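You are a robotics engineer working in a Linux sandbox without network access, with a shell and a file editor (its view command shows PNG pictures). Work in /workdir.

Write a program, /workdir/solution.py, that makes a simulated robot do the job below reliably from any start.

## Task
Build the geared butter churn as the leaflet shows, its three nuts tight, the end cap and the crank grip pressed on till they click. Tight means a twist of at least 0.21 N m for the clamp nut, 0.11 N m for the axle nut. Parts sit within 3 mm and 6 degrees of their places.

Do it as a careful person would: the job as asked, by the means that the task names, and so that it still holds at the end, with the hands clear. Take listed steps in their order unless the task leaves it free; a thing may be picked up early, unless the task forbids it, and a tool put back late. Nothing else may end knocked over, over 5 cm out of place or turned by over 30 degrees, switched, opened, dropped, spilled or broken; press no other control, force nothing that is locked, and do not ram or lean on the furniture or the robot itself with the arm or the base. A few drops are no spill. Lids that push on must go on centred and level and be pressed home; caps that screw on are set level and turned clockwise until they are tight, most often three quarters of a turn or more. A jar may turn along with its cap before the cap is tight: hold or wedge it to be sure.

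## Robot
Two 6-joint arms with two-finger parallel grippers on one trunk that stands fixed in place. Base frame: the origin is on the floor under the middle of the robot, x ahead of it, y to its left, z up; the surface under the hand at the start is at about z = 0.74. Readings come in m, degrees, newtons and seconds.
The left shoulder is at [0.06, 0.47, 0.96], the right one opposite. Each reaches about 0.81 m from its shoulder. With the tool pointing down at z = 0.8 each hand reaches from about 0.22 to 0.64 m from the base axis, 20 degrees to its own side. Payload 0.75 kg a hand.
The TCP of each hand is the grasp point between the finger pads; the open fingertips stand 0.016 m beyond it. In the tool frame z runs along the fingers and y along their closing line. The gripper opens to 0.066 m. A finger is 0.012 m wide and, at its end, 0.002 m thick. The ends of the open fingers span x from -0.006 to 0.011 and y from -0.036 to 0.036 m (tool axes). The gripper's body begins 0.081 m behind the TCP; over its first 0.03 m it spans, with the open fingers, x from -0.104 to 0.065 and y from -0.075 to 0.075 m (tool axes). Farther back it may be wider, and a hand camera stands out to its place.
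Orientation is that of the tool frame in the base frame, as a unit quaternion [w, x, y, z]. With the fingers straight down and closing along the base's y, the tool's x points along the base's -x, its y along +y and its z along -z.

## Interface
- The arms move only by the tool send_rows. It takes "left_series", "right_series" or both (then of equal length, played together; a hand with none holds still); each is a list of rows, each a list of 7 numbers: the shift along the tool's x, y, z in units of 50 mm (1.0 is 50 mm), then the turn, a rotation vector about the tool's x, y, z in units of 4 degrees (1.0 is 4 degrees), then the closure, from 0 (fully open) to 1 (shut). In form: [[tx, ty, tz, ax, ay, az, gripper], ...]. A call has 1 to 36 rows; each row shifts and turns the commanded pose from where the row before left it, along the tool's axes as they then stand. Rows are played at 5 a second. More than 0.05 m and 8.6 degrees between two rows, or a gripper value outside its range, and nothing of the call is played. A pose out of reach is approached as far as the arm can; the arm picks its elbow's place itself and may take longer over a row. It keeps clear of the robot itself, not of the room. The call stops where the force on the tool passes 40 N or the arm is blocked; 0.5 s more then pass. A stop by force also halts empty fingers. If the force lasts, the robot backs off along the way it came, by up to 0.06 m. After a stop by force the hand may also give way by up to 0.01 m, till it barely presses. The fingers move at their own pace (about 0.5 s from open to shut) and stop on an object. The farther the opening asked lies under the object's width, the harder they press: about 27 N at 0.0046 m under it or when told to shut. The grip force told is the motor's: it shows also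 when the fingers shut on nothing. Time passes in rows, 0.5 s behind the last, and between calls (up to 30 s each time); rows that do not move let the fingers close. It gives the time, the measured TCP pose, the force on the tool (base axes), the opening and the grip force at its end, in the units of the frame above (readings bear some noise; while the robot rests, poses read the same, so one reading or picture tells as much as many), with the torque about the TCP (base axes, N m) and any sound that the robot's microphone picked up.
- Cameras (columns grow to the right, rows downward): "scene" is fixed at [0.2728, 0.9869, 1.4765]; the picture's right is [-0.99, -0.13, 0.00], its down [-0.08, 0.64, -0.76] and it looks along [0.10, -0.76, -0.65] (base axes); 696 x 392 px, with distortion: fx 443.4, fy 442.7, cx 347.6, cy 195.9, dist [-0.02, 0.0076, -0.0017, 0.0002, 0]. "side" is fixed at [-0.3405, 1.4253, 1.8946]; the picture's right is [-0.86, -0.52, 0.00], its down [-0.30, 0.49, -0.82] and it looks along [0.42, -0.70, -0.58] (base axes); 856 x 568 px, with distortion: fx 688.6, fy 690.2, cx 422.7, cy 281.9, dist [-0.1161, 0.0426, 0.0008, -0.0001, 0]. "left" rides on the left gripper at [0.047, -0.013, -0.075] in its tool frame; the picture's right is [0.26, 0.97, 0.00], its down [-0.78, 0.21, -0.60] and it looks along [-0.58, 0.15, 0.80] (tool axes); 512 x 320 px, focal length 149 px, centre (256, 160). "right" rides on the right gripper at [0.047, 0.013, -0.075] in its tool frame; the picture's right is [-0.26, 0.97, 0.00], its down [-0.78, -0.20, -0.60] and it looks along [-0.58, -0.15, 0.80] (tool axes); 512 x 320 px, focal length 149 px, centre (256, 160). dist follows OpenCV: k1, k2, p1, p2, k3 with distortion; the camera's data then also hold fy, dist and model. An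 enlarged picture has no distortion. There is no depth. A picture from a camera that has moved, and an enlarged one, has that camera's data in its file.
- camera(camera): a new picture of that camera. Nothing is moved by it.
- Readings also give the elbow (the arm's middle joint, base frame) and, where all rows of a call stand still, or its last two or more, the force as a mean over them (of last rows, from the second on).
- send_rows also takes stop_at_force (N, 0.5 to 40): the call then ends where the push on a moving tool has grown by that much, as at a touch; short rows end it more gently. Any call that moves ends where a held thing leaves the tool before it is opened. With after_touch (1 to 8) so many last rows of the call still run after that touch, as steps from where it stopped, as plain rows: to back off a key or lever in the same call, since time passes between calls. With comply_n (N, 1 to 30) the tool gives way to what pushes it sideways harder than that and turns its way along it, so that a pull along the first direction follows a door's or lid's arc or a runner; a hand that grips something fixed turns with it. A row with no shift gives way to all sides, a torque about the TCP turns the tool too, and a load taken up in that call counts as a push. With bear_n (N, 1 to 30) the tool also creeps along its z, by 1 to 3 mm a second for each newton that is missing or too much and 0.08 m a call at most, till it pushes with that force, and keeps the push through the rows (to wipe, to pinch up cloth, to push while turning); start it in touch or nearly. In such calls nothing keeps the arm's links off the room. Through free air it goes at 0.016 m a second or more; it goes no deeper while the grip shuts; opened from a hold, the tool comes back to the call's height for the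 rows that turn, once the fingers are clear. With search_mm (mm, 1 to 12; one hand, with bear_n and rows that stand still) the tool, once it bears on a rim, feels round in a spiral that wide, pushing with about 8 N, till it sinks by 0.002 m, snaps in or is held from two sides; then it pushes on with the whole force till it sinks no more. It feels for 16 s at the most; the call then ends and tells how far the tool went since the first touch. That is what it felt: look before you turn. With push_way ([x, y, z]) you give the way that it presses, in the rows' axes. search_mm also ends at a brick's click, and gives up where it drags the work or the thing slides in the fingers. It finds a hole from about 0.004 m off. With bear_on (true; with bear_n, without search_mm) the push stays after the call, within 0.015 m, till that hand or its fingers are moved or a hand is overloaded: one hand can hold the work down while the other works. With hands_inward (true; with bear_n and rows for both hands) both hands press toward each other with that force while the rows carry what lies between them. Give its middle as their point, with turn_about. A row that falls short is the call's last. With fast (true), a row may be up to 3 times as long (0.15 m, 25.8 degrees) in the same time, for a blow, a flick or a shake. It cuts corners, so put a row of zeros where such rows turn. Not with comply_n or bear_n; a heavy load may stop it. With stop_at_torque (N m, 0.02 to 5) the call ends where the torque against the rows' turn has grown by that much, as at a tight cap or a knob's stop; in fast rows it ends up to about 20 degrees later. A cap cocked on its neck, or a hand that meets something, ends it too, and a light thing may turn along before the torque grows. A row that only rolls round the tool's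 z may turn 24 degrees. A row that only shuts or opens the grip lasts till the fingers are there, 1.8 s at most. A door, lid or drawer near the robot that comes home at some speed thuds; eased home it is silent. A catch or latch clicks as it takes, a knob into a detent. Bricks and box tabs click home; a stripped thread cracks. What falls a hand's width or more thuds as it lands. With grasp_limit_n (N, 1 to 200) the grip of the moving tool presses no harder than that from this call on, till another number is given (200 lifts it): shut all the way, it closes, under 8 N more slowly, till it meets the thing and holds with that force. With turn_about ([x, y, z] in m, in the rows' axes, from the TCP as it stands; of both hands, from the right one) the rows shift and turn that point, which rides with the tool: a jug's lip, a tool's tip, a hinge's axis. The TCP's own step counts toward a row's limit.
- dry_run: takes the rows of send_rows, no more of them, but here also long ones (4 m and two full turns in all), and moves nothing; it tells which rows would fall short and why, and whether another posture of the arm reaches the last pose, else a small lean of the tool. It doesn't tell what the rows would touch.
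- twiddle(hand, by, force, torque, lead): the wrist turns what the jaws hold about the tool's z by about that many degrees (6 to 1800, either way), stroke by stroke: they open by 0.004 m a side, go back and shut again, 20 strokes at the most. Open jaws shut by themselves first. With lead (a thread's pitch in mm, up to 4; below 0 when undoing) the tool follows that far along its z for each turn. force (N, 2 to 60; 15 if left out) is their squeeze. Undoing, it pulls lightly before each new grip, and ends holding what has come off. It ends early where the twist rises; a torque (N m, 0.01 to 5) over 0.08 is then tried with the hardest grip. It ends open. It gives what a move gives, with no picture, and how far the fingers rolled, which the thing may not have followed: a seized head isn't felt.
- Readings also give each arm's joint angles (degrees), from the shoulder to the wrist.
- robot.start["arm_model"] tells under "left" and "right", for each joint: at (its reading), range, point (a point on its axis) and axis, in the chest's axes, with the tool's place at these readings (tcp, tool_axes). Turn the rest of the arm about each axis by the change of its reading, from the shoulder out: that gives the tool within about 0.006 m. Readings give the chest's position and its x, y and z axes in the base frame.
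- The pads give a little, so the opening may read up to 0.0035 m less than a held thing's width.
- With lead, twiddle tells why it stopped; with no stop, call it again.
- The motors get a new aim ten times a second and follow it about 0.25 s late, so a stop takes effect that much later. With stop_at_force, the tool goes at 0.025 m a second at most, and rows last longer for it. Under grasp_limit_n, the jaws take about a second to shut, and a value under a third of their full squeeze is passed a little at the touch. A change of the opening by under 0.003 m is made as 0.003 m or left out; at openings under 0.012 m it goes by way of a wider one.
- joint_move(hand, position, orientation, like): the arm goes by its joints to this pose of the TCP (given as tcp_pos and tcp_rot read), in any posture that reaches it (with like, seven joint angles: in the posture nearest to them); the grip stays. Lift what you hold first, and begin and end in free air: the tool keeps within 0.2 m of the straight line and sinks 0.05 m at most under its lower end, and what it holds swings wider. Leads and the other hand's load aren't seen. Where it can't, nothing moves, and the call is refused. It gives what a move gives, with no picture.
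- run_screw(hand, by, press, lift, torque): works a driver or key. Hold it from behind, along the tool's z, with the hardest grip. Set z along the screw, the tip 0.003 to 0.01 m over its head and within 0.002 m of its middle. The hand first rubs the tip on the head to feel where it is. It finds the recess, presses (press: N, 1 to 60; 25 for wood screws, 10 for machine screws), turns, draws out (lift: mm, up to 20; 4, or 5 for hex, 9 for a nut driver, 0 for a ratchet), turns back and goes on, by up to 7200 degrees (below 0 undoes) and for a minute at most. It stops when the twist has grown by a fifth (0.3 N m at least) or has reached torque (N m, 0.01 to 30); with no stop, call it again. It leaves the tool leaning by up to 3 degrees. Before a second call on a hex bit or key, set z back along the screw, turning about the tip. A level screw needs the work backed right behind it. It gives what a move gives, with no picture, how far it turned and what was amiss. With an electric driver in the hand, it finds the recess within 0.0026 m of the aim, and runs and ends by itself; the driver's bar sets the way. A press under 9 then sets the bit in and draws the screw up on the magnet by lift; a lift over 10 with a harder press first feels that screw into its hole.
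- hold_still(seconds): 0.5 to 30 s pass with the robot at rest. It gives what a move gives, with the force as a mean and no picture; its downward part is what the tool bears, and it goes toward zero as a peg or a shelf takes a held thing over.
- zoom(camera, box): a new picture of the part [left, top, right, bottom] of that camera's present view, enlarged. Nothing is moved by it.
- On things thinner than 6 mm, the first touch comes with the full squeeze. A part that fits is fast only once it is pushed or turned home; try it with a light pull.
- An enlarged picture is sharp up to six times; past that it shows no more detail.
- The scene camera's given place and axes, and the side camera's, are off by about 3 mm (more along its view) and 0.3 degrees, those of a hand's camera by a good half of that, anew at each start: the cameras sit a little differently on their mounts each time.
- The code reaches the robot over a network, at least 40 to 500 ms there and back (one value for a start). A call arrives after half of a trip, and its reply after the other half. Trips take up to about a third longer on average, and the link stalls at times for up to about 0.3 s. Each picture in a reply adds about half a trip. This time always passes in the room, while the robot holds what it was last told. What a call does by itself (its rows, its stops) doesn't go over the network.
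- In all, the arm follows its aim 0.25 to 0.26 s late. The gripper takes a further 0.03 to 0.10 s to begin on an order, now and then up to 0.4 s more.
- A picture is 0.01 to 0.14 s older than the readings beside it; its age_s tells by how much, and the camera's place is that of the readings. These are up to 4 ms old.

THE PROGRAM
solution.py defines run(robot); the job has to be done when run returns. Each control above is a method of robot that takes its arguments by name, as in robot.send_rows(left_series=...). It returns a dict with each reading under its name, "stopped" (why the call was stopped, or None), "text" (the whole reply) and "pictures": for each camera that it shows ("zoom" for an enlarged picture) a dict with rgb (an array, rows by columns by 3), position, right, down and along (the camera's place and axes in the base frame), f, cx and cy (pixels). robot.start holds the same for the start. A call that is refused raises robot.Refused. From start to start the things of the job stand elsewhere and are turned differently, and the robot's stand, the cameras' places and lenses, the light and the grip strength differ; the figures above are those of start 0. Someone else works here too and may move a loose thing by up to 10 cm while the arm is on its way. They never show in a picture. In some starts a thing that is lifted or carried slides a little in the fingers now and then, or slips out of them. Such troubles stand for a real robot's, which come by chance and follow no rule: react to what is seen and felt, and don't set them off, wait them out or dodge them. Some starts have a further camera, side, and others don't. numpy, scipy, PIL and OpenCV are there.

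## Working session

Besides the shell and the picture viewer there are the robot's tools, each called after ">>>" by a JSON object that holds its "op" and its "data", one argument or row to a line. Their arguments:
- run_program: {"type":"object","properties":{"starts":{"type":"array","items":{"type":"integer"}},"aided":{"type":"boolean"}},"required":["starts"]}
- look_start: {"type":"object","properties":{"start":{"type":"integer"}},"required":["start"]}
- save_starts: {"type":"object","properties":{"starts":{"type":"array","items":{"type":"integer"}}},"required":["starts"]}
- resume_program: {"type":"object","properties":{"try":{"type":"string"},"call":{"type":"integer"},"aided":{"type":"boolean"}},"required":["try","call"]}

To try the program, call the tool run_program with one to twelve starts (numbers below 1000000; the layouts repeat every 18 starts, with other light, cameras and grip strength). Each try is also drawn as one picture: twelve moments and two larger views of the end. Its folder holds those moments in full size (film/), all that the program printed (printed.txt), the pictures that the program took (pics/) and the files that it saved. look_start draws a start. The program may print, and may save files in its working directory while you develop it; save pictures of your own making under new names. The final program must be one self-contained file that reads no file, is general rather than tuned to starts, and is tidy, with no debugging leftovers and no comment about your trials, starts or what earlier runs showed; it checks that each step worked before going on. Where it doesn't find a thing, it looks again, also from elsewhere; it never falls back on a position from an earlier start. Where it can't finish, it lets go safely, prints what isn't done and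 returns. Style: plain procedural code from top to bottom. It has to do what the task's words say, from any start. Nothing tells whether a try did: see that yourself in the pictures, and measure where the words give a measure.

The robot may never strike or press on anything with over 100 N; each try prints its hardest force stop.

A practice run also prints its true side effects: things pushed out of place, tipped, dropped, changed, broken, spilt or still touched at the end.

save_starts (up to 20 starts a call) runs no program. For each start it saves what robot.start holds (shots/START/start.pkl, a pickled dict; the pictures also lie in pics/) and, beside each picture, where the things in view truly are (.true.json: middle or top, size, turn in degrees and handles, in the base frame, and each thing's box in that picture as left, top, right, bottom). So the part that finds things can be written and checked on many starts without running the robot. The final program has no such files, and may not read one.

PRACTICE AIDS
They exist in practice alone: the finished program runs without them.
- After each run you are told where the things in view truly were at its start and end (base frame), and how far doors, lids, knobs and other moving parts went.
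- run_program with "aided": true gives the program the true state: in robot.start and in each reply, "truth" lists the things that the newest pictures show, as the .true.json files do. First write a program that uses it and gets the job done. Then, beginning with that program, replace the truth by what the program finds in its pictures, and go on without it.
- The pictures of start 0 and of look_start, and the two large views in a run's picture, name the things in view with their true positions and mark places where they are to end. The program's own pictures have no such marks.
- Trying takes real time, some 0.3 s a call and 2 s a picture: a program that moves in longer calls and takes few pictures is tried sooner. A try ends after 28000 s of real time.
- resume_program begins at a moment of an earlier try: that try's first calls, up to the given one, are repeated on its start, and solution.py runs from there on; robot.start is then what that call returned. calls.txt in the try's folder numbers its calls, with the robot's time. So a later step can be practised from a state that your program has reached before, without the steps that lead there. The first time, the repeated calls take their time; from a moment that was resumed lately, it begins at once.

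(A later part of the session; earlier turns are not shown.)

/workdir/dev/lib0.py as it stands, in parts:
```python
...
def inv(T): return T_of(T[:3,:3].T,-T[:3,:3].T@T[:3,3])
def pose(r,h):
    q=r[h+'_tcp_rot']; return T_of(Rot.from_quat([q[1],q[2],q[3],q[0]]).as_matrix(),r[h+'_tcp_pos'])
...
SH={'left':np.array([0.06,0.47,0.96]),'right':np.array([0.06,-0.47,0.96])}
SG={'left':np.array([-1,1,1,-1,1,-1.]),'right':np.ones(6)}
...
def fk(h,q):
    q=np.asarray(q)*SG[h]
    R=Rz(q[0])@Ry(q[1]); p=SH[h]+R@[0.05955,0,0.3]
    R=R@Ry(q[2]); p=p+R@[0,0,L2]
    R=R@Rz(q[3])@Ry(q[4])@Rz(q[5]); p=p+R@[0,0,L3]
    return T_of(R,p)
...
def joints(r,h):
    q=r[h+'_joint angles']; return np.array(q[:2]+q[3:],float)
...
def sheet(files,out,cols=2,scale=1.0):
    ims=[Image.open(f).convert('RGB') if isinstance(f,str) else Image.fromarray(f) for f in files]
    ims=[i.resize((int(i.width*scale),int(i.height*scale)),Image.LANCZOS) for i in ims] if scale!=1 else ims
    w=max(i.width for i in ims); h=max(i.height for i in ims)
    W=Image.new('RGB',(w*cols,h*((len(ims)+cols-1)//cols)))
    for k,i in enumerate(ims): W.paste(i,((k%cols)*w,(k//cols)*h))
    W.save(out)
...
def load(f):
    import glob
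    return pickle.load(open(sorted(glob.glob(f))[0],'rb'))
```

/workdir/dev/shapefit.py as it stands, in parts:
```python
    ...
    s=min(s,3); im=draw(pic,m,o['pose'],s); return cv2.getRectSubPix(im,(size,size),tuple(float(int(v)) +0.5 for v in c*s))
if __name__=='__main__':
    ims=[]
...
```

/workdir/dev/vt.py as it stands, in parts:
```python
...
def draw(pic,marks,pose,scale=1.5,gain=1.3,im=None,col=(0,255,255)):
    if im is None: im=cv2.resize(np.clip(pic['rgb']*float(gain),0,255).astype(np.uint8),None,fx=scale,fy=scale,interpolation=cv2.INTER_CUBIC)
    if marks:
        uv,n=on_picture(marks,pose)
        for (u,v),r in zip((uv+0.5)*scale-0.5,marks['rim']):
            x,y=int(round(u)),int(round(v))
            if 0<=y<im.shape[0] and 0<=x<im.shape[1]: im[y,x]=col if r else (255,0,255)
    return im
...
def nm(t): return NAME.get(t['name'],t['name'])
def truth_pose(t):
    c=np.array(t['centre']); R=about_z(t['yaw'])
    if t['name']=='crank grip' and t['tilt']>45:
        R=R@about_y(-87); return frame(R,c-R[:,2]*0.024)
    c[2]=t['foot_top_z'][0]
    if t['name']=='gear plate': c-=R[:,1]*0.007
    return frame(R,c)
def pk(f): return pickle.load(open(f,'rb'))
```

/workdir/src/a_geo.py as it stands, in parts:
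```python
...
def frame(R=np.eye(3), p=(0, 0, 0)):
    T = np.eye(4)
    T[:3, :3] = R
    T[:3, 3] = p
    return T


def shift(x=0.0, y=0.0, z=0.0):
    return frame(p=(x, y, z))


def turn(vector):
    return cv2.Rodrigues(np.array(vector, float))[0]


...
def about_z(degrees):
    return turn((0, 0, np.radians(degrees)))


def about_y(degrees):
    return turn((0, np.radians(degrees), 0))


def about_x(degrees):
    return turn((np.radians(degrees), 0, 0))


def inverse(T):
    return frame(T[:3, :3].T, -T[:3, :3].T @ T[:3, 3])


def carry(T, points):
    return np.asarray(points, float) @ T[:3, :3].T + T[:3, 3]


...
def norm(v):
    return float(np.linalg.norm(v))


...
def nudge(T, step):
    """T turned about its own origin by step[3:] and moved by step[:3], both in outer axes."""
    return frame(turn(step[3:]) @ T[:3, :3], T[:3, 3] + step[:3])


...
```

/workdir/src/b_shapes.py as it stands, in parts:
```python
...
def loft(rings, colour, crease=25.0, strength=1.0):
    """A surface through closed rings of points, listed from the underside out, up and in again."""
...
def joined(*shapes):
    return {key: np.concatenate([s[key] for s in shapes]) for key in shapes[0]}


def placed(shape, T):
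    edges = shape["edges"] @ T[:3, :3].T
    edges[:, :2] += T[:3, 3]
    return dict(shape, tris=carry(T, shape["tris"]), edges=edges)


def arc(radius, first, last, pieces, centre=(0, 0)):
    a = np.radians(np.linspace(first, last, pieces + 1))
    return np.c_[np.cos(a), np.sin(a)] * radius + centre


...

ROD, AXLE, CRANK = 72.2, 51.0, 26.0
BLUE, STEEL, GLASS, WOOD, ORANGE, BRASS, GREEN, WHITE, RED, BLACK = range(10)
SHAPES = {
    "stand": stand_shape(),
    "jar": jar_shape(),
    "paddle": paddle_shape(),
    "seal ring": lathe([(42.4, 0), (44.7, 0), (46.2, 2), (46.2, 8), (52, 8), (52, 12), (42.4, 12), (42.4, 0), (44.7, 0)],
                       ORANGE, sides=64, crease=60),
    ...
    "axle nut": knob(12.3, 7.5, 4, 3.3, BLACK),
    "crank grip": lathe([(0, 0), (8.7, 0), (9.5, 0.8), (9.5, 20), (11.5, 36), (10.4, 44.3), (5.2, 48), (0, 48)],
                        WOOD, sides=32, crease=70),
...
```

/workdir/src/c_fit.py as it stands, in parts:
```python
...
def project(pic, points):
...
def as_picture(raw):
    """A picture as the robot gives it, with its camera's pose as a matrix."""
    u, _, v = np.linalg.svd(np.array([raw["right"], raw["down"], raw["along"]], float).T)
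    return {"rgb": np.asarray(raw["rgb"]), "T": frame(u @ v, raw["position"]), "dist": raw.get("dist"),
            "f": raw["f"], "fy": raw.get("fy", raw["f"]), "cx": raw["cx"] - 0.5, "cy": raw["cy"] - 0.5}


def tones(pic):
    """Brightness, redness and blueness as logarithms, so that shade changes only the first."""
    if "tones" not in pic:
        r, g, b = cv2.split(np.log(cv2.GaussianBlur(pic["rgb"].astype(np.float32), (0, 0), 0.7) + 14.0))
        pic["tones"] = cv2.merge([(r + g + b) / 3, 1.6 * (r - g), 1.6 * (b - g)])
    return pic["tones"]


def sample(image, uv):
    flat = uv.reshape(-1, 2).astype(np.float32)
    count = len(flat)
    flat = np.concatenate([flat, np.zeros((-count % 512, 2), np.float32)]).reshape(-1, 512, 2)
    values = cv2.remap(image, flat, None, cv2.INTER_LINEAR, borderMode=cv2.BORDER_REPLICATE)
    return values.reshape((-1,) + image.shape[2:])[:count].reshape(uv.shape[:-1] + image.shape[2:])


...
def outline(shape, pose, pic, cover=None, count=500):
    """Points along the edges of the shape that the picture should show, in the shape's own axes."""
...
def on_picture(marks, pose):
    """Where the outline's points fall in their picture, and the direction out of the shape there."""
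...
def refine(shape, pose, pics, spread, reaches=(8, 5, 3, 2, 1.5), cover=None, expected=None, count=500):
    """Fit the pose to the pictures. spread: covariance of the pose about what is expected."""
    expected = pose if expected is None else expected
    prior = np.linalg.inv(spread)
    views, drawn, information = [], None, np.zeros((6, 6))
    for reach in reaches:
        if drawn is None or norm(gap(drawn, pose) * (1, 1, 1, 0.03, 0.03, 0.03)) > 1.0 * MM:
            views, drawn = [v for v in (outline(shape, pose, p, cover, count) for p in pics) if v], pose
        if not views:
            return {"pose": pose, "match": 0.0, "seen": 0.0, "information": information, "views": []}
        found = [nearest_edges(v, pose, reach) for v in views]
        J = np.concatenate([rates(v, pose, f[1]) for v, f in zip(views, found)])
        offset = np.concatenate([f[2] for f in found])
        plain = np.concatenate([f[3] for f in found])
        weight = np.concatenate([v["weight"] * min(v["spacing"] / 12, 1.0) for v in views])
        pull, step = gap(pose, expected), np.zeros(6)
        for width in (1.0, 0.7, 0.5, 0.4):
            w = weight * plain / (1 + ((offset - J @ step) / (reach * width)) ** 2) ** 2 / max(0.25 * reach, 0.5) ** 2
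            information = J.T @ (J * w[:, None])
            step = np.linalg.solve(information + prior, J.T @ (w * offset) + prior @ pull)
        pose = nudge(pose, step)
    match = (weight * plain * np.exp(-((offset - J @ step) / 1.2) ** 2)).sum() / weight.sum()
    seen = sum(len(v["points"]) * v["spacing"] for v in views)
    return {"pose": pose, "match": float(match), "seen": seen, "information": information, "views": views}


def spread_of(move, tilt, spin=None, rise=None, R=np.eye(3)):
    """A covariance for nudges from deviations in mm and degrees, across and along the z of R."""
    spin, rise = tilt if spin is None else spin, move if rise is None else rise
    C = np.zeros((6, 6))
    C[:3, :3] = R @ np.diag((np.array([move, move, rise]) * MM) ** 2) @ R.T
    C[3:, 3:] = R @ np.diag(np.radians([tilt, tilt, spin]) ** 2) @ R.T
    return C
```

View /tmp/a.png

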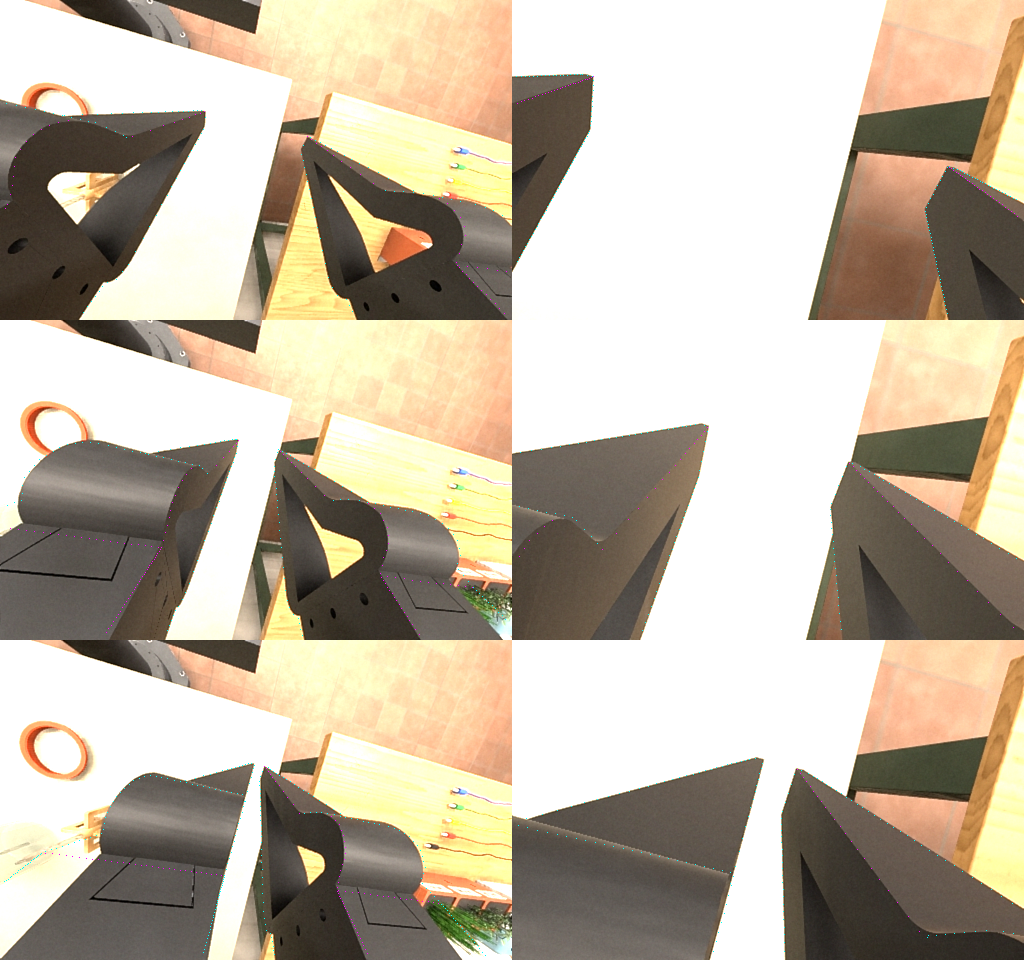

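```bash
cd /workdir; python3 - <<'EOF'
s=open('src/b_shapes.py').read()
s=s.replace('''ROD, AXLE, CRANK =''','''def fingers_shape(opening):
    """Both fingers in the tool's axes. Their inner faces lean apart toward the palm."""
    face = np.array([(-1.4, 16), (8.7, 16), (19.3, -39), *arc(7.5, 45, -75, 5, (20.7, -50.5)),
                     (19.3, -60), (19.3, -81), (-19.3, -81), (-19.3, -59), (-24, -57), (-25.5, -52)])
    inner = np.c_[face[:, 0], 0.1013 * (16 - face[:, 1]), face[:, 1]]
    outer = np.c_[face[:, 0], [2, 2, 26.2] + [25.5] * 6 + [27, 28, 24, 24, 24, 24], face[:, 1]]
    one = placed(loft([inner * 0 + inner.mean(0), inner, outer, outer * 0 + outer.mean(0)], BLACK, crease=50), shift(y=opening / 2))
    one["strength"] = 1.0 * (one["edges"][:, :2, 2].max(1) > -45 * MM)
    return joined(one, dict(one, tris=(one["tris"] * (1, -1, 1))[:, ::-1], edges=one["edges"] * (1, -1, 1)))


ROD, AXLE, CRANK =''')
open('src/b_shapes.py','w').write(s)
EOF
cat > dev/kin1.py <<'EOF'
from vt import *
MOUNT={(3,'left'):[-1.082,0.545,1.887,-0.314,-0.016,0.075],(3,'right'):[-1.693,0.66,1.339,-0.273,0.042,-0.092],(4,'left'):[2.037,-1.038,-2.224,-0.013,0.101,0.218],(4,'right'):[-0.712,0.607,1.91,0.155,-0.196,0.091],(6,'left'):[-3.916,-0.37,4.307,-0.024,-0.023,-0.091],(6,'right'):[0.982,0.656,0.479,0.166,-0.045,0.032]}
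def coarse(shape,pose,pic,rad,cover=None):
    best=None
    for roll in (-4,-2,0,2,4):
        C=pic['T']; P=C@frame(about_z(roll))@inverse(C)@pose
        m=outline(shape,P,pic,cover,400)
        if m is None: continue
        uv,n=on_picture(m,P); im=cv2.GaussianBlur(tones(pic),(0,0),1.2)
        gx=cv2.Sobel(im,cv2.CV_32F,1,0)/4; gy=cv2.Sobel(im,cv2.CV_32F,0,1)/4
        W=carry(P,m['points'])
        for a in np.arange(-rad,rad+.1,0.8):
          for b in np.arange(-rad,rad+.1,0.8):
            D=C@frame(about_x(a)@about_y(b))@inverse(C); S=project(pic,carry(D,W))
            g=np.linalg.norm(sample(gx,S)*n[:,:1]+sample(gy,S)*n[:,1:],axis=1); sc=(g/(g+0.08)*m['weight']).sum()/m['weight'].sum()
            if best is None or sc>best[0]: best=(sc,D@P)
    return best[1]
if __name__=='__main__':
  out=[]
  for s in (3,4,6):
    for h in ('left','right'):
        E=nudge(np.eye(4),np.array(MOUNT[s,h])/[1e3,1e3,1e3,57.3,57.3,57.3]); tru=None
        for f in sorted(glob.glob(f'runs/011_start{s}/k_{h}_*_0.pkl')):
            raw=[pk(f.replace('_0.pkl','_%d.pkl'%k)) for k in range(5)]; pics=[as_picture(p) for p in raw]
            Tt=lib0.pose(raw[0]['read'],h)
            for p in pics: p['T']=Tt@inverse(E)@inverse(Tt)@p['T']
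            tru=tru or pk(f'runs/011_start{s}/fing_left_0_0.pkl')['read']['truth']
            world=joined(*[placed(SHAPES[nm(t)],inverse(Tt)@truth_pose(t)) for t in tru if nm(t) in SHAPES and nm(t) not in ('jar','crank grip','paddle')])
            cover=carry(Tt,fingers_shape(0.066)['tris']*(1.03,0.97,1))
            P=coarse(world,Tt,pics[0],8,cover); sp=spread_of(10,4)
            r=refine(world,P,pics[:1],sp,(6,5,4,3,3,2,2),cover); r=refine(world,r['pose'],pics,sp,(5,4,3,2,2,1.5),cover)
            true=Tt@inverse(r['pose'])@Tt; sd=np.sqrt(np.diag(np.linalg.inv(r['information']+np.linalg.inv(sp))))*[1e3,1e3,1e3,57,57,57]
            q=lib0.joints(raw[0]['read'],h)
            out.append(dict(s=s,h=h,q=q,read=Tt,true=true,match=r['match'],info=r['information'],cmd=raw[0]['cmd'][h]))
            print(s,h,f[-8:-6],q.round(0),(gap(Tt,true)*[1e3,1e3,1e3,57.3,57.3,57.3]).round(1),'%.2f'%r['match'],sd.max().round(1),flush=True)
  pickle.dump(out,open('/tmp/kin.pkl','wb'))
EOF
cd /workdir; time python3 dev/kin1.py > /tmp/kin.txt; grep '^3' /tmp/kin.txt; grep '^6 left' /tmp/kin.txt | head -12
```

```text
3 left 00 [ 11.   9. 101.   0.  71. -61.] [ 1.1 -3.1  0.1  2.7 -3.5 -3.5] 0.67 0.2
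3 left 01 [ 36.  10.  93.  17.  68. -36.] [-0.5 -6.5 -2.2  1.  -4.4 -2.2] 0.64 0.2
3 left 02 [  29.   36.   55.    0.   89. -105.] [-1.7 -8.8 -1.3  1.7 -4.2 -2.5] 0.68 0.2
3 left 03 [ 39.  19.  88.   7.  77. -28.] [-0.4 -7.1 -2.9  0.5 -4.1 -2.9] 0.67 0.2
3 left 04 [  18.   48.   31.    0.  101. -132.] [-0.4 -4.4 -2.9  2.  -3.3 -1.9] 0.67 0.4
3 left 05 [ 20. -21. 131. -12.  57. -62.] [ 3.6 -5.9  5.   2.3 -3.3 -3.9] 0.69 0.3
3 left 06 [ 12.  15.  92.   0.  72. -89.] [ 0.5 -3.9 -0.3  2.5 -3.5 -3.3] 0.67 0.2
3 left 07 [ 13.  24.  78.  12.  82. -88.] [-0.6 -2.  -6.8  2.2 -3.4 -2.3] 0.64 0.2
3 left 08 [  13.   31.   58.    0.   91. -111.] [ 0.9 -3.  -3.8  2.3 -3.  -2.2] 0.64 0.4
3 left 09 [ 55.  30.  66.   8.  61. 134.] [ -5.9 -11.6  -1.9   0.2  -4.   -2.5] 0.64 0.3
3 left 10 [ 36.   2. 102.   0.  76.   6.] [ 5.7 -6.1 -0.1  1.1 -3.  -3.2] 0.69 0.3
3 left 11 [ 38.  -0. 106.  18.  64.   7.] [ 3.2 -5.8 -1.   1.2 -3.5 -2.6] 0.65 0.3
3 left 12 [ 11.  17.  81.   1.  83. -77.] [ 0.3 -3.1 -1.7  2.8 -3.4 -2.7] 0.67 0.4
3 left 13 [ 36.  30.  65.  17.  64. -82.] [ -5.2 -12.9  -1.8   1.9  -5.1  -1.9] 0.59 0.2
3 left 14 [45. 18. 90. -0. 74. 32.] [ 1.3 -8.2 -0.7  0.4 -3.4 -3.4] 0.66 0.2
3 left 15 [ 29.  -7. 118.  -7.  45. -50.] [-2.3 -8.1  3.7  1.5 -4.2 -3.4] 0.66 0.2
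3 left 16 [ 27.  -2. 108.   0.  74. -60.] [ 2.6 -5.  -1.2  1.6 -3.8 -3.3] 0.69 0.2
3 left 17 [ 47.  12.  92. -13.  65.  -0.] [ -1.3 -11.4   3.6   0.5  -3.9  -3.4] 0.67 0.2
3 left 18 [ 36.  49.  32.  -0. 100. -31.] [-0.6 -7.1 -2.2  0.7 -3.9 -2.2] 0.69 0.2
3 left 19 [58. 24. 78. -2. 77. 88.] [-1.6 -8.7  1.8 -0.9 -3.2 -3.1] 0.55 0.2
3 left 20 [  16.   47.   31.    0.  103. -107.] [-2.2 -6.5 -3.3  2.7 -3.4 -1.8] 0.61 0.4
3 left 21 [ 12.  19.  81.   1.  88. -90.] [ 0.8 -2.8 -2.7  2.4 -3.3 -2.8] 0.68 0.3
3 right 00 [ 56.  34.  56.   0.  89. -26.] [-3.  -6.3  2.2  3.9  5.9  0.1] 0.56 0.3
3 right 01 [ 28. -15. 128.  -5.  38. -35.] [ 1.6  2.5  6.7  2.6  3.6 -2.9] 0.58 1.0
3 right 02 [ 20.  -1. 113.   1.  67. -76.] [ 1.2  3.2  3.8  5.1  3.1 -1.9] 0.56 0.5
3 right 03 [ 41.  12.  96.  16.  69. -57.] [ 6.8  1.  11.   4.2  5.5 -1. ] 0.52 0.4
3 right 04 [ 24.  21.  78.   1.  81. -64.] [ 0.9  0.6 -0.5  5.6  3.3 -0.5] 0.56 0.6
3 right 05 [ 15.  -8. 124.  -6.  45. -93.] [ 1.7 -1.8  1.1  4.4  2.4 -2.5] 0.54 0.6
3 right 06 [ 37.  38.  51.   0.  91. -64.] [ 0.1 -5.4 -1.3  5.3  4.7  0.4] 0.61 0.3
3 right 07 [ 51. -12. 118.  -2.  54.  -6.] [ 0.2  0.6  5.6  2.6  5.4 -1.6] 0.55 0.6
3 right 08 [ 18.  -6. 120.   1.  65. -55.] [ 2.   3.7 -1.8  5.5  2.5 -2. ] 0.53 0.9
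3 right 09 [ 25.   3. 110.   0.  62. -58.] [-0.2  1.   3.2  4.7  3.2 -2.1] 0.56 0.5
3 right 10 [56. 23. 75.  0. 82. -5.] [-2.6 -3.8  5.7  3.3  5.9 -0.4] 0.51 0.3
3 right 11 [ 28.  24.  71.  -7.  71. -86.] [ 0.7 -4.6 -6.5  5.3  3.8 -0.4] 0.58 0.4
6 left 00 [ 11.   9. 101.   1.  70. -49.] [-6.8 -7.8  4.6 -2.6 -2.5  6.2] 0.70 1.0
6 left 01 [ 36.  10.  93.  17.  68. -31.] [ 12.4 -14.   15.7  -1.5   3.9   4.4] 0.43 0.4
6 left 02 [ 29.  36.  56.   1.  89. -52.] [-4.2 -2.4  0.2 -4.1  0.2  5. ] 0.58 0.5
6 left 03 [ 39.  19.  88.   7.  77. -25.] [ 5.1 -9.9 12.2 -1.9  2.4  4.6] 0.36 0.2
6 left 04 [ 18.  46.  35.   1.  99. -99.] [-4.5 -0.9  1.2 -4.1 -0.5  4.4] 0.62 0.3
6 left 05 [ 20. -21. 131. -11.  57. -62.] [-2.2 -6.1  5.1 -4.7 -0.1  5.5] 0.60 0.5
6 left 06 [ 12.  16.  93.   1.  72. -74.] [-1.3 -3.6  2.9 -3.6 -0.8  6. ] 0.63 0.3
6 left 07 [49. 42. 43.  8. 82. 80.] [-0.7 -4.6  6.  -3.6  3.5  4.6] 0.57 0.2
6 left 08 [ 29.  48.  32.   1. 100. -61.] [-4.4 -0.5  5.1 -3.6  0.3  4.2] 0.60 0.6
6 left 09 [ 31.  -7. 114.  -8.  76. -17.] [-4.5 -8.9  3.7 -3.8  0.5  5.8] 0.65 0.6
6 left 10 [58. 39. 43. -0. 98. 65.] [-0.4 -2.7  3.2 -3.8  4.   4.5] 0.56 0.3
6 left 11 [ 32.  37.  58.  -7.  70. -97.] [-3.9 -0.5  1.5 -5.3  0.7  4.9] 0.55 0.2
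real	0m59.727s
user	0m58.209s
sys	0m0.960s
```

```bash
cd /workdir; cat > dev/kin2.py <<'EOF'
from vt import *
from scipy.optimize import least_squares
D=pickle.load(open('/tmp/kin.pkl','rb'))
def chain(h,q):
    q=np.asarray(q)*lib0.SG[h]; R=about_z(q[0]); ax=[UP]; pt=[lib0.SH[h]]*2; ax.append(R[:,1]); R=R@about_y(q[1]); p=lib0.SH[h]+R@[0.05955,0,0.3]; pt.append(p); ax.append(R[:,1])
    R=R@about_y(q[2]); p=p+R@[0,0,0.3]; pt+=[p]*3; ax.append(R[:,2]); R=R@about_z(q[3]); ax.append(R[:,1]); R=R@about_y(q[4]); ax.append(R[:,2]); R=R@about_z(q[5])
    return np.array(ax)*lib0.SG[h][:,None],np.array(pt),frame(R,p+R@[0,0,0.2])
def grav(h,q):
    ax,pt,T=chain(h,q); M=[(0.8,(pt[1]+pt[2])/2+0,2),(0.75,pt[2]*0.4+pt[3]*0.6,3),(0.85,carry(T,(0,0,-0.125)),6)]
    return np.array([sum(ax[j]@np.cross(c-pt[j],(0,0,-9.81*m)) for m,c,k in M if j<k) for j in range(6)])
def model(x,d,mode):
    q=d['q']+x[:6]
    if 'g' in mode: q=q+x[6:12]*d['g']
    if 'b' in mode: q=q+x[12:18]*d['dir']
    if 's' in mode: q=q+x[30:36]*np.sin(np.radians(d['q']))+x[36:42]*np.cos(np.radians(d['q']))
    T=lib0.fk(d['h'],q)@inverse(lib0.fk(d['h'],d['q']))@d['read']
    if 't' in mode: T=T@nudge(np.eye(4),x[18:24]/[1e3,1e3,1e3,57.3,57.3,57.3])
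    if 'w' in mode: T=frame(turn(x[27:30]/57.3),x[24:27]/1e3)@T
    return T
U=np.array([1e3,1e3,1e3,57.3,57.3,57.3])
for s in (3,4,6):
  for h in ('left','right'):
    L=[d for d in D if d['s']==s and d['h']==h]
    for i,d in enumerate(L): d['g']=grav(h,d['q']); d['dir']=np.sign(d['q']-L[i-1]['q']) if i else np.zeros(6)
    L=[d for d in L if d['match']>0.5]
    if h=='right' and s!=3: continue
    for mode in ('','g','t','gt','gtw','gtb','gts'):
        def res(x): return np.concatenate([gap(model(x,d,mode),d['true'])*U/[1,1,1,.25,.25,.25] for d in L]+[x/np.r_[[4]*6,[1]*6,[1]*6,[8]*3,[4]*3,[3]*3,[1]*3,[1]*12]*0.5])
        x=least_squares(res,np.zeros(42),loss='soft_l1').x; R=np.array([gap(model(x,d,mode),d['true'])*U for d in L])
        print(s,h,len(L),'%-4s'%mode,'rms',np.sqrt((R**2).mean(0)).round(2),'off',x[:6].round(1),*[v for k,sl in (('g',slice(6,12)),('b',slice(12,18)),('t',slice(18,24))) if k in mode for v in (k,x[sl].round(2))])
EOF
python3 dev/kin2.py
```

```text
3 left 22      rms [2.91 2.71 2.18 0.28 0.46 0.18] off [ 2.  -0.6  1.2 -3.2 -3.  -0.3]
3 left 22 g    rms [2.82 2.79 1.18 0.3  0.5  0.19] off [ 2.  -1.6  1.7 -3.3 -3.1 -0.3] g [-0.    0.13 -0.09 -0.26  0.41  0.  ]
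3 left 22 t    rms [2.14 2.07 2.34 0.32 0.33 0.13] off [ 1.7 -0.6  0.9 -3.1 -2.7 -0.7] t [-1.42 -3.23  1.37 -0.25  0.18  0.02]
3 left 22 gt   rms [2.05 1.96 1.37 0.32 0.36 0.13] off [ 1.7 -2.   0.4 -3.  -2.4 -0.4] g [-0.    0.16  0.12  0.68  0.08  0.  ] t [-1.37 -2.87  3.95 -0.22  0.31  0.23]
3 left 22 gtw  rms [1.2  1.43 0.92 0.26 0.31 0.13] off [ 3.1 -0.1 -2.5 -3.1 -2.6 -0.7] g [-0.    0.02  0.57  0.13 -0.07 -0.  ] t [-1.77  0.39  1.19 -0.24  0.18  0.6 ]
3 left 22 gtb  rms [1.82 1.92 1.34 0.33 0.35 0.13] off [ 1.7 -2.1  0.1 -3.  -2.6 -0.4] g [0.   0.17 0.24 0.66 0.16 0.  ] b [ 0.1  -0.06 -0.04 -0.03  0.09  0.11] t [-1.64 -2.32  3.5  -0.23  0.35  0.28]
3 left 22 gts  rms [1.03 1.88 1.18 0.32 0.37 0.16] off [ 2.7 -3.8  3.7 -3.3 -1.6 -0.2] g [ 0.    0.36 -0.44  0.11 -1.22 -0.  ] t [-2.89 -1.9   1.82 -0.22  0.35  0.38]
3 right 12      rms [2.13 2.21 3.55 0.5  0.47 0.19] off [-2.9  0.7 -1.4  6.5  2.  -3.3]
3 right 12 g    rms [2.23 2.14 3.4  0.48 0.54 0.18] off [-3.   0.4  0.1  6.5  1.9 -3.3] g [ 0.    0.04 -0.4   2.95  0.55  0.  ]
3 right 12 t    rms [1.66 2.04 3.67 0.52 0.44 0.19] off [-2.6  0.8 -1.6  6.5  2.  -1.4] t [ 2.9  -0.24  0.09 -0.03 -0.01 -1.45]
3 right 12 gt   rms [1.67 1.98 3.5  0.48 0.5  0.18] off [-2.7  0.2  0.8  6.5  2.3 -1.7] g [-0.    0.07 -0.71  2.92  1.61 -0.  ] t [ 2.92 -0.23  2.39 -0.01  0.05 -1.27]
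3 right 12 gtw  rms [1.28 2.13 2.48 0.38 0.43 0.14] off [ 2.  -0.1 -1.6  6.   2.1 -1.7] g [ 0.    0.04 -0.21  2.08  0.99  0.  ] t [ 0.85  0.08 -0.7   0.82  0.01 -0.76]
3 right 12 gtb  rms [1.54 1.83 3.17 0.5  0.49 0.17] off [-2.7  0.3  0.3  6.6  2.5 -1.9] g [ 0.    0.07 -0.66  2.18  2.17 -0.  ] b [-0.08  0.14 -0.03 -0.06 -0.07  0.06] t [ 3.29  0.21  3.19  0.03  0.11 -1.06]
3 right 12 gts  rms [1.41 1.73 3.29 0.43 0.49 0.13] off [-2.5  0.2  6.2  6.5  1.2 -1.9] g [-0.   -0.07 -1.78  0.6   0.36  0.  ] t [ 3.59 -0.91 -0.11  0.01  0.22 -1.31]
4 left 22      rms [2.37 1.99 1.77 0.42 0.5  0.12] off [ 0.8  0.6 -1.  -1.7  0.7  0.7]
4 left 22 g    rms [2.42 1.97 1.57 0.45 0.49 0.11] off [ 0.7  0.5 -3.5 -1.7  0.7  0.7] g [ 0.    0.01  0.66  0.06 -0.68  0.  ]
4 left 22 t    rms [1.48 1.55 1.6  0.35 0.35 0.15] off [ 0.4  0.9 -1.  -1.3  0.5 -0.3] t [-1.91 -2.   -2.1  -0.36  0.44 -0.57]
4 left 22 gt   rms [1.55 1.51 1.55 0.36 0.34 0.14] off [ 0.4  0.8 -2.6 -1.3  0.4 -0.3] g [ 0.    0.    0.44 -0.69 -0.42 -0.  ] t [-2.   -1.91 -2.07 -0.32  0.46 -0.57]
4 left 22 gtw  rms [1.12 1.46 1.43 0.29 0.29 0.14] off [ 2.4 -0.3 -2.2 -1.3  0.2 -0.4] g [-0.   -0.02  0.42 -0.18 -0.27  0.  ] t [-1.14 -1.53  0.27 -0.49  0.12 -0.41]
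4 left 22 gtb  rms [1.37 1.52 1.48 0.35 0.33 0.14] off [ 0.4  1.  -2.9 -1.3  0.5 -0.5] g [-0.   -0.01  0.47 -0.82 -0.57 -0.  ] b [-0.08  0.11  0.09 -0.01 -0.01 -0.11] t [-1.28 -2.08 -2.07 -0.32  0.45 -0.82]
4 left 22 gts  rms [1.14 1.26 1.46 0.33 0.35 0.17] off [-1.2 -1.1  0.  -1.1 -0.2 -0.7] g [-0.    0.61 -0.27  0.01 -0.91  0.  ] t [-0.26 -2.28 -2.73 -0.32  0.49 -1.05]
6 left 17      rms [3.36 2.09 3.21 0.39 0.66 0.1 ] off [-1.1 -1.1  1.4  3.7 -1.7  3.7]
6 left 17 g    rms [3.11 2.08 2.27 0.44 0.66 0.11] off [-1.1 -1.8 -3.7  3.7 -1.7  3.7] g [-0.    0.07  1.39 -0.6  -1.24  0.  ]
6 left 17 t    rms [2.46 1.38 2.61 0.43 0.52 0.17] off [-1.3 -0.6 -0.1  4.  -0.5  2.1] t [-0.   -3.79  2.98 -0.51  0.22 -1.48]
6 left 17 gt   rms [2.5  1.08 1.93 0.42 0.52 0.23] off [-1.3 -1.8 -2.2  4.1 -0.2  2. ] g [-0.    0.11  0.53  1.54 -0.42  0.  ] t [-0.25 -3.42  5.88 -0.51  0.4  -1.46]
6 left 17 gtw  rms [1.92 1.3  1.09 0.26 0.46 0.16] off [ 1.2 -0.1 -2.6  3.9 -0.7  1.5] g [-0.   -0.    0.32  1.07 -0.01 -0.  ] t [-1.73 -1.16  3.32 -0.44  0.24 -1.74]
6 left 17 gtb  rms [2.27 0.82 1.83 0.43 0.55 0.22] off [-1.4 -2.2 -1.8  4.1 -0.2  1.9] g [ 0.    0.14  0.51  0.8  -1.39  0.  ] b [ 0.06 -0.18 -0.24 -0.06 -0.1  -0.01] t [-0.81 -3.22  6.09 -0.5   0.4  -1.53]
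6 left 17 gts  rms [1.75 0.93 1.32 0.37 0.56 0.2 ] off [-3.4 -4.7  3.2  4.6  2.1  1.6] g [ 0.    0.13 -0.49  0.59 -3.03  0.  ] t [ 0.61 -2.7   4.42 -0.5   0.49 -1.92]
```

```bash
cd /workdir; rm -f /tmp/a.png; cat > dev/kin3.py <<'EOF'
from kin1 import *
D=pickle.load(open('/tmp/kin.pkl','rb')); U=np.array([1e3,1e3,1e3,57.3,57.3,57.3])
s,h=3,'left'; L=[d for d in D if d['s']==s and d['h']==h]
E=nudge(np.eye(4),np.array(MOUNT[s,h])/U); tru=[t for t in pk(f'runs/011_start{s}/fing_left_0_0.pkl')['read']['truth'] if nm(t) in SHAPES and nm(t) not in ('jar','crank grip')]
ims=[]
for i in (1,9,13,18):
    d=L[i]; pics=[as_picture(pk(f'runs/011_start{s}/k_{h}_{i:02d}_{k}.pkl')) for k in range(5)]
    for p in pics: p['T']=d['true']@inverse(E)@inverse(d['read'])@p['T']
    cover=carry(d['true'],fingers_shape(0.066)['tris']*(1.03,0.97,1))
    for t in tru:
        T=truth_pose(t); r=refine(SHAPES[nm(t)],T,pics[1:],spread_of(3,0.1,1,0.1),(5,4,3,2,2,1.5),cover)
        if r['seen']>50: print(i,nm(t),(gap(T,r['pose'])*U).round(1),'%.2f'%r['match'],int(r['seen']))
    if i in (1,13):
      for k in (1,2):
        im=None
        for t in tru: im=draw(pics[k],outline(SHAPES[nm(t)],truth_pose(t),pics[k],cover,800),truth_pose(t),1.4,1.2,im)
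        ims.append(im)
sheet(ims,'/tmp/a.png',2)
EOF
python3 dev/kin3.py
```

```text
1 stand [ 0.1 -0.   0.  -0.   0.  -0.1] 0.66 4672
1 gear plate [ 3.1 -4.1  0.   0.   0.   0.2] 0.76 1029
1 small gear [-0.   0.3 -0.  -0.   0.   0.2] 0.74 804
1 large gear [-0.1  2.4 -0.  -0.   0.   0.1] 0.62 511
1 clamp nut [-1.3  0.6 -0.   0.   0.   0. ] 0.72 678
1 axle nut [-0.3  0.   0.  -0.  -0.  -0. ] 0.78 556
9 stand [-0.1  0.7 -0.   0.1  0.1 -0.1] 0.67 2063
9 gear plate [ 0.6 -0.  -0.   0.   0.1  0.3] 0.80 1197
9 bush [-0.1 -1.5 -0.  -0.  -0.   0. ] 0.76 168
9 small gear [-0.1 -0.1 -0.  -0.   0.   0. ] 0.72 768
9 large gear [-0.7 -0.4 -0.   0.   0.  -0.5] 0.50 1003
9 clamp nut [ 0.2 -1.5 -0.  -0.  -0.  -0. ] 0.76 267
9 clamp nut [-1.3 -1.8 -0.   0.  -0.   0. ] 0.66 238
9 axle nut [ 0.1 -1.1 -0.  -0.  -0.  -0. ] 0.84 253
13 stand [ 0.   0.  -0.1  0.3 -0.  -0.2] 0.84 1734
13 gear plate [ 0.6 -2.2 -0.   0.1 -0.   0.1] 0.72 1578
13 small gear [ 2.8  2.3 -0.  -0.  -0.  -0.1] 0.27 289
13 large gear [-1.1  8.2 -0.  -0.   0.  -0.2] 0.61 1152
13 axle nut [ 1.9 -0.2 -0.   0.   0.   0. ] 0.88 159
18 stand [ 0.2  0.   0.  -0.1  0.1 -0.3] 0.78 3643
18 gear plate [ 1.2 -4.5  0.  -0.  -0.   0.2] 0.70 936
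18 small gear [ 0.1 -0.1 -0.   0.   0.  -0.1] 0.78 643
18 large gear [-0.6  0.8 -0.   0.   0.  -0.1] 0.71 571
18 clamp nut [-0.1 -0.5 -0.  -0.  -0.  -0. ] 0.72 448
```

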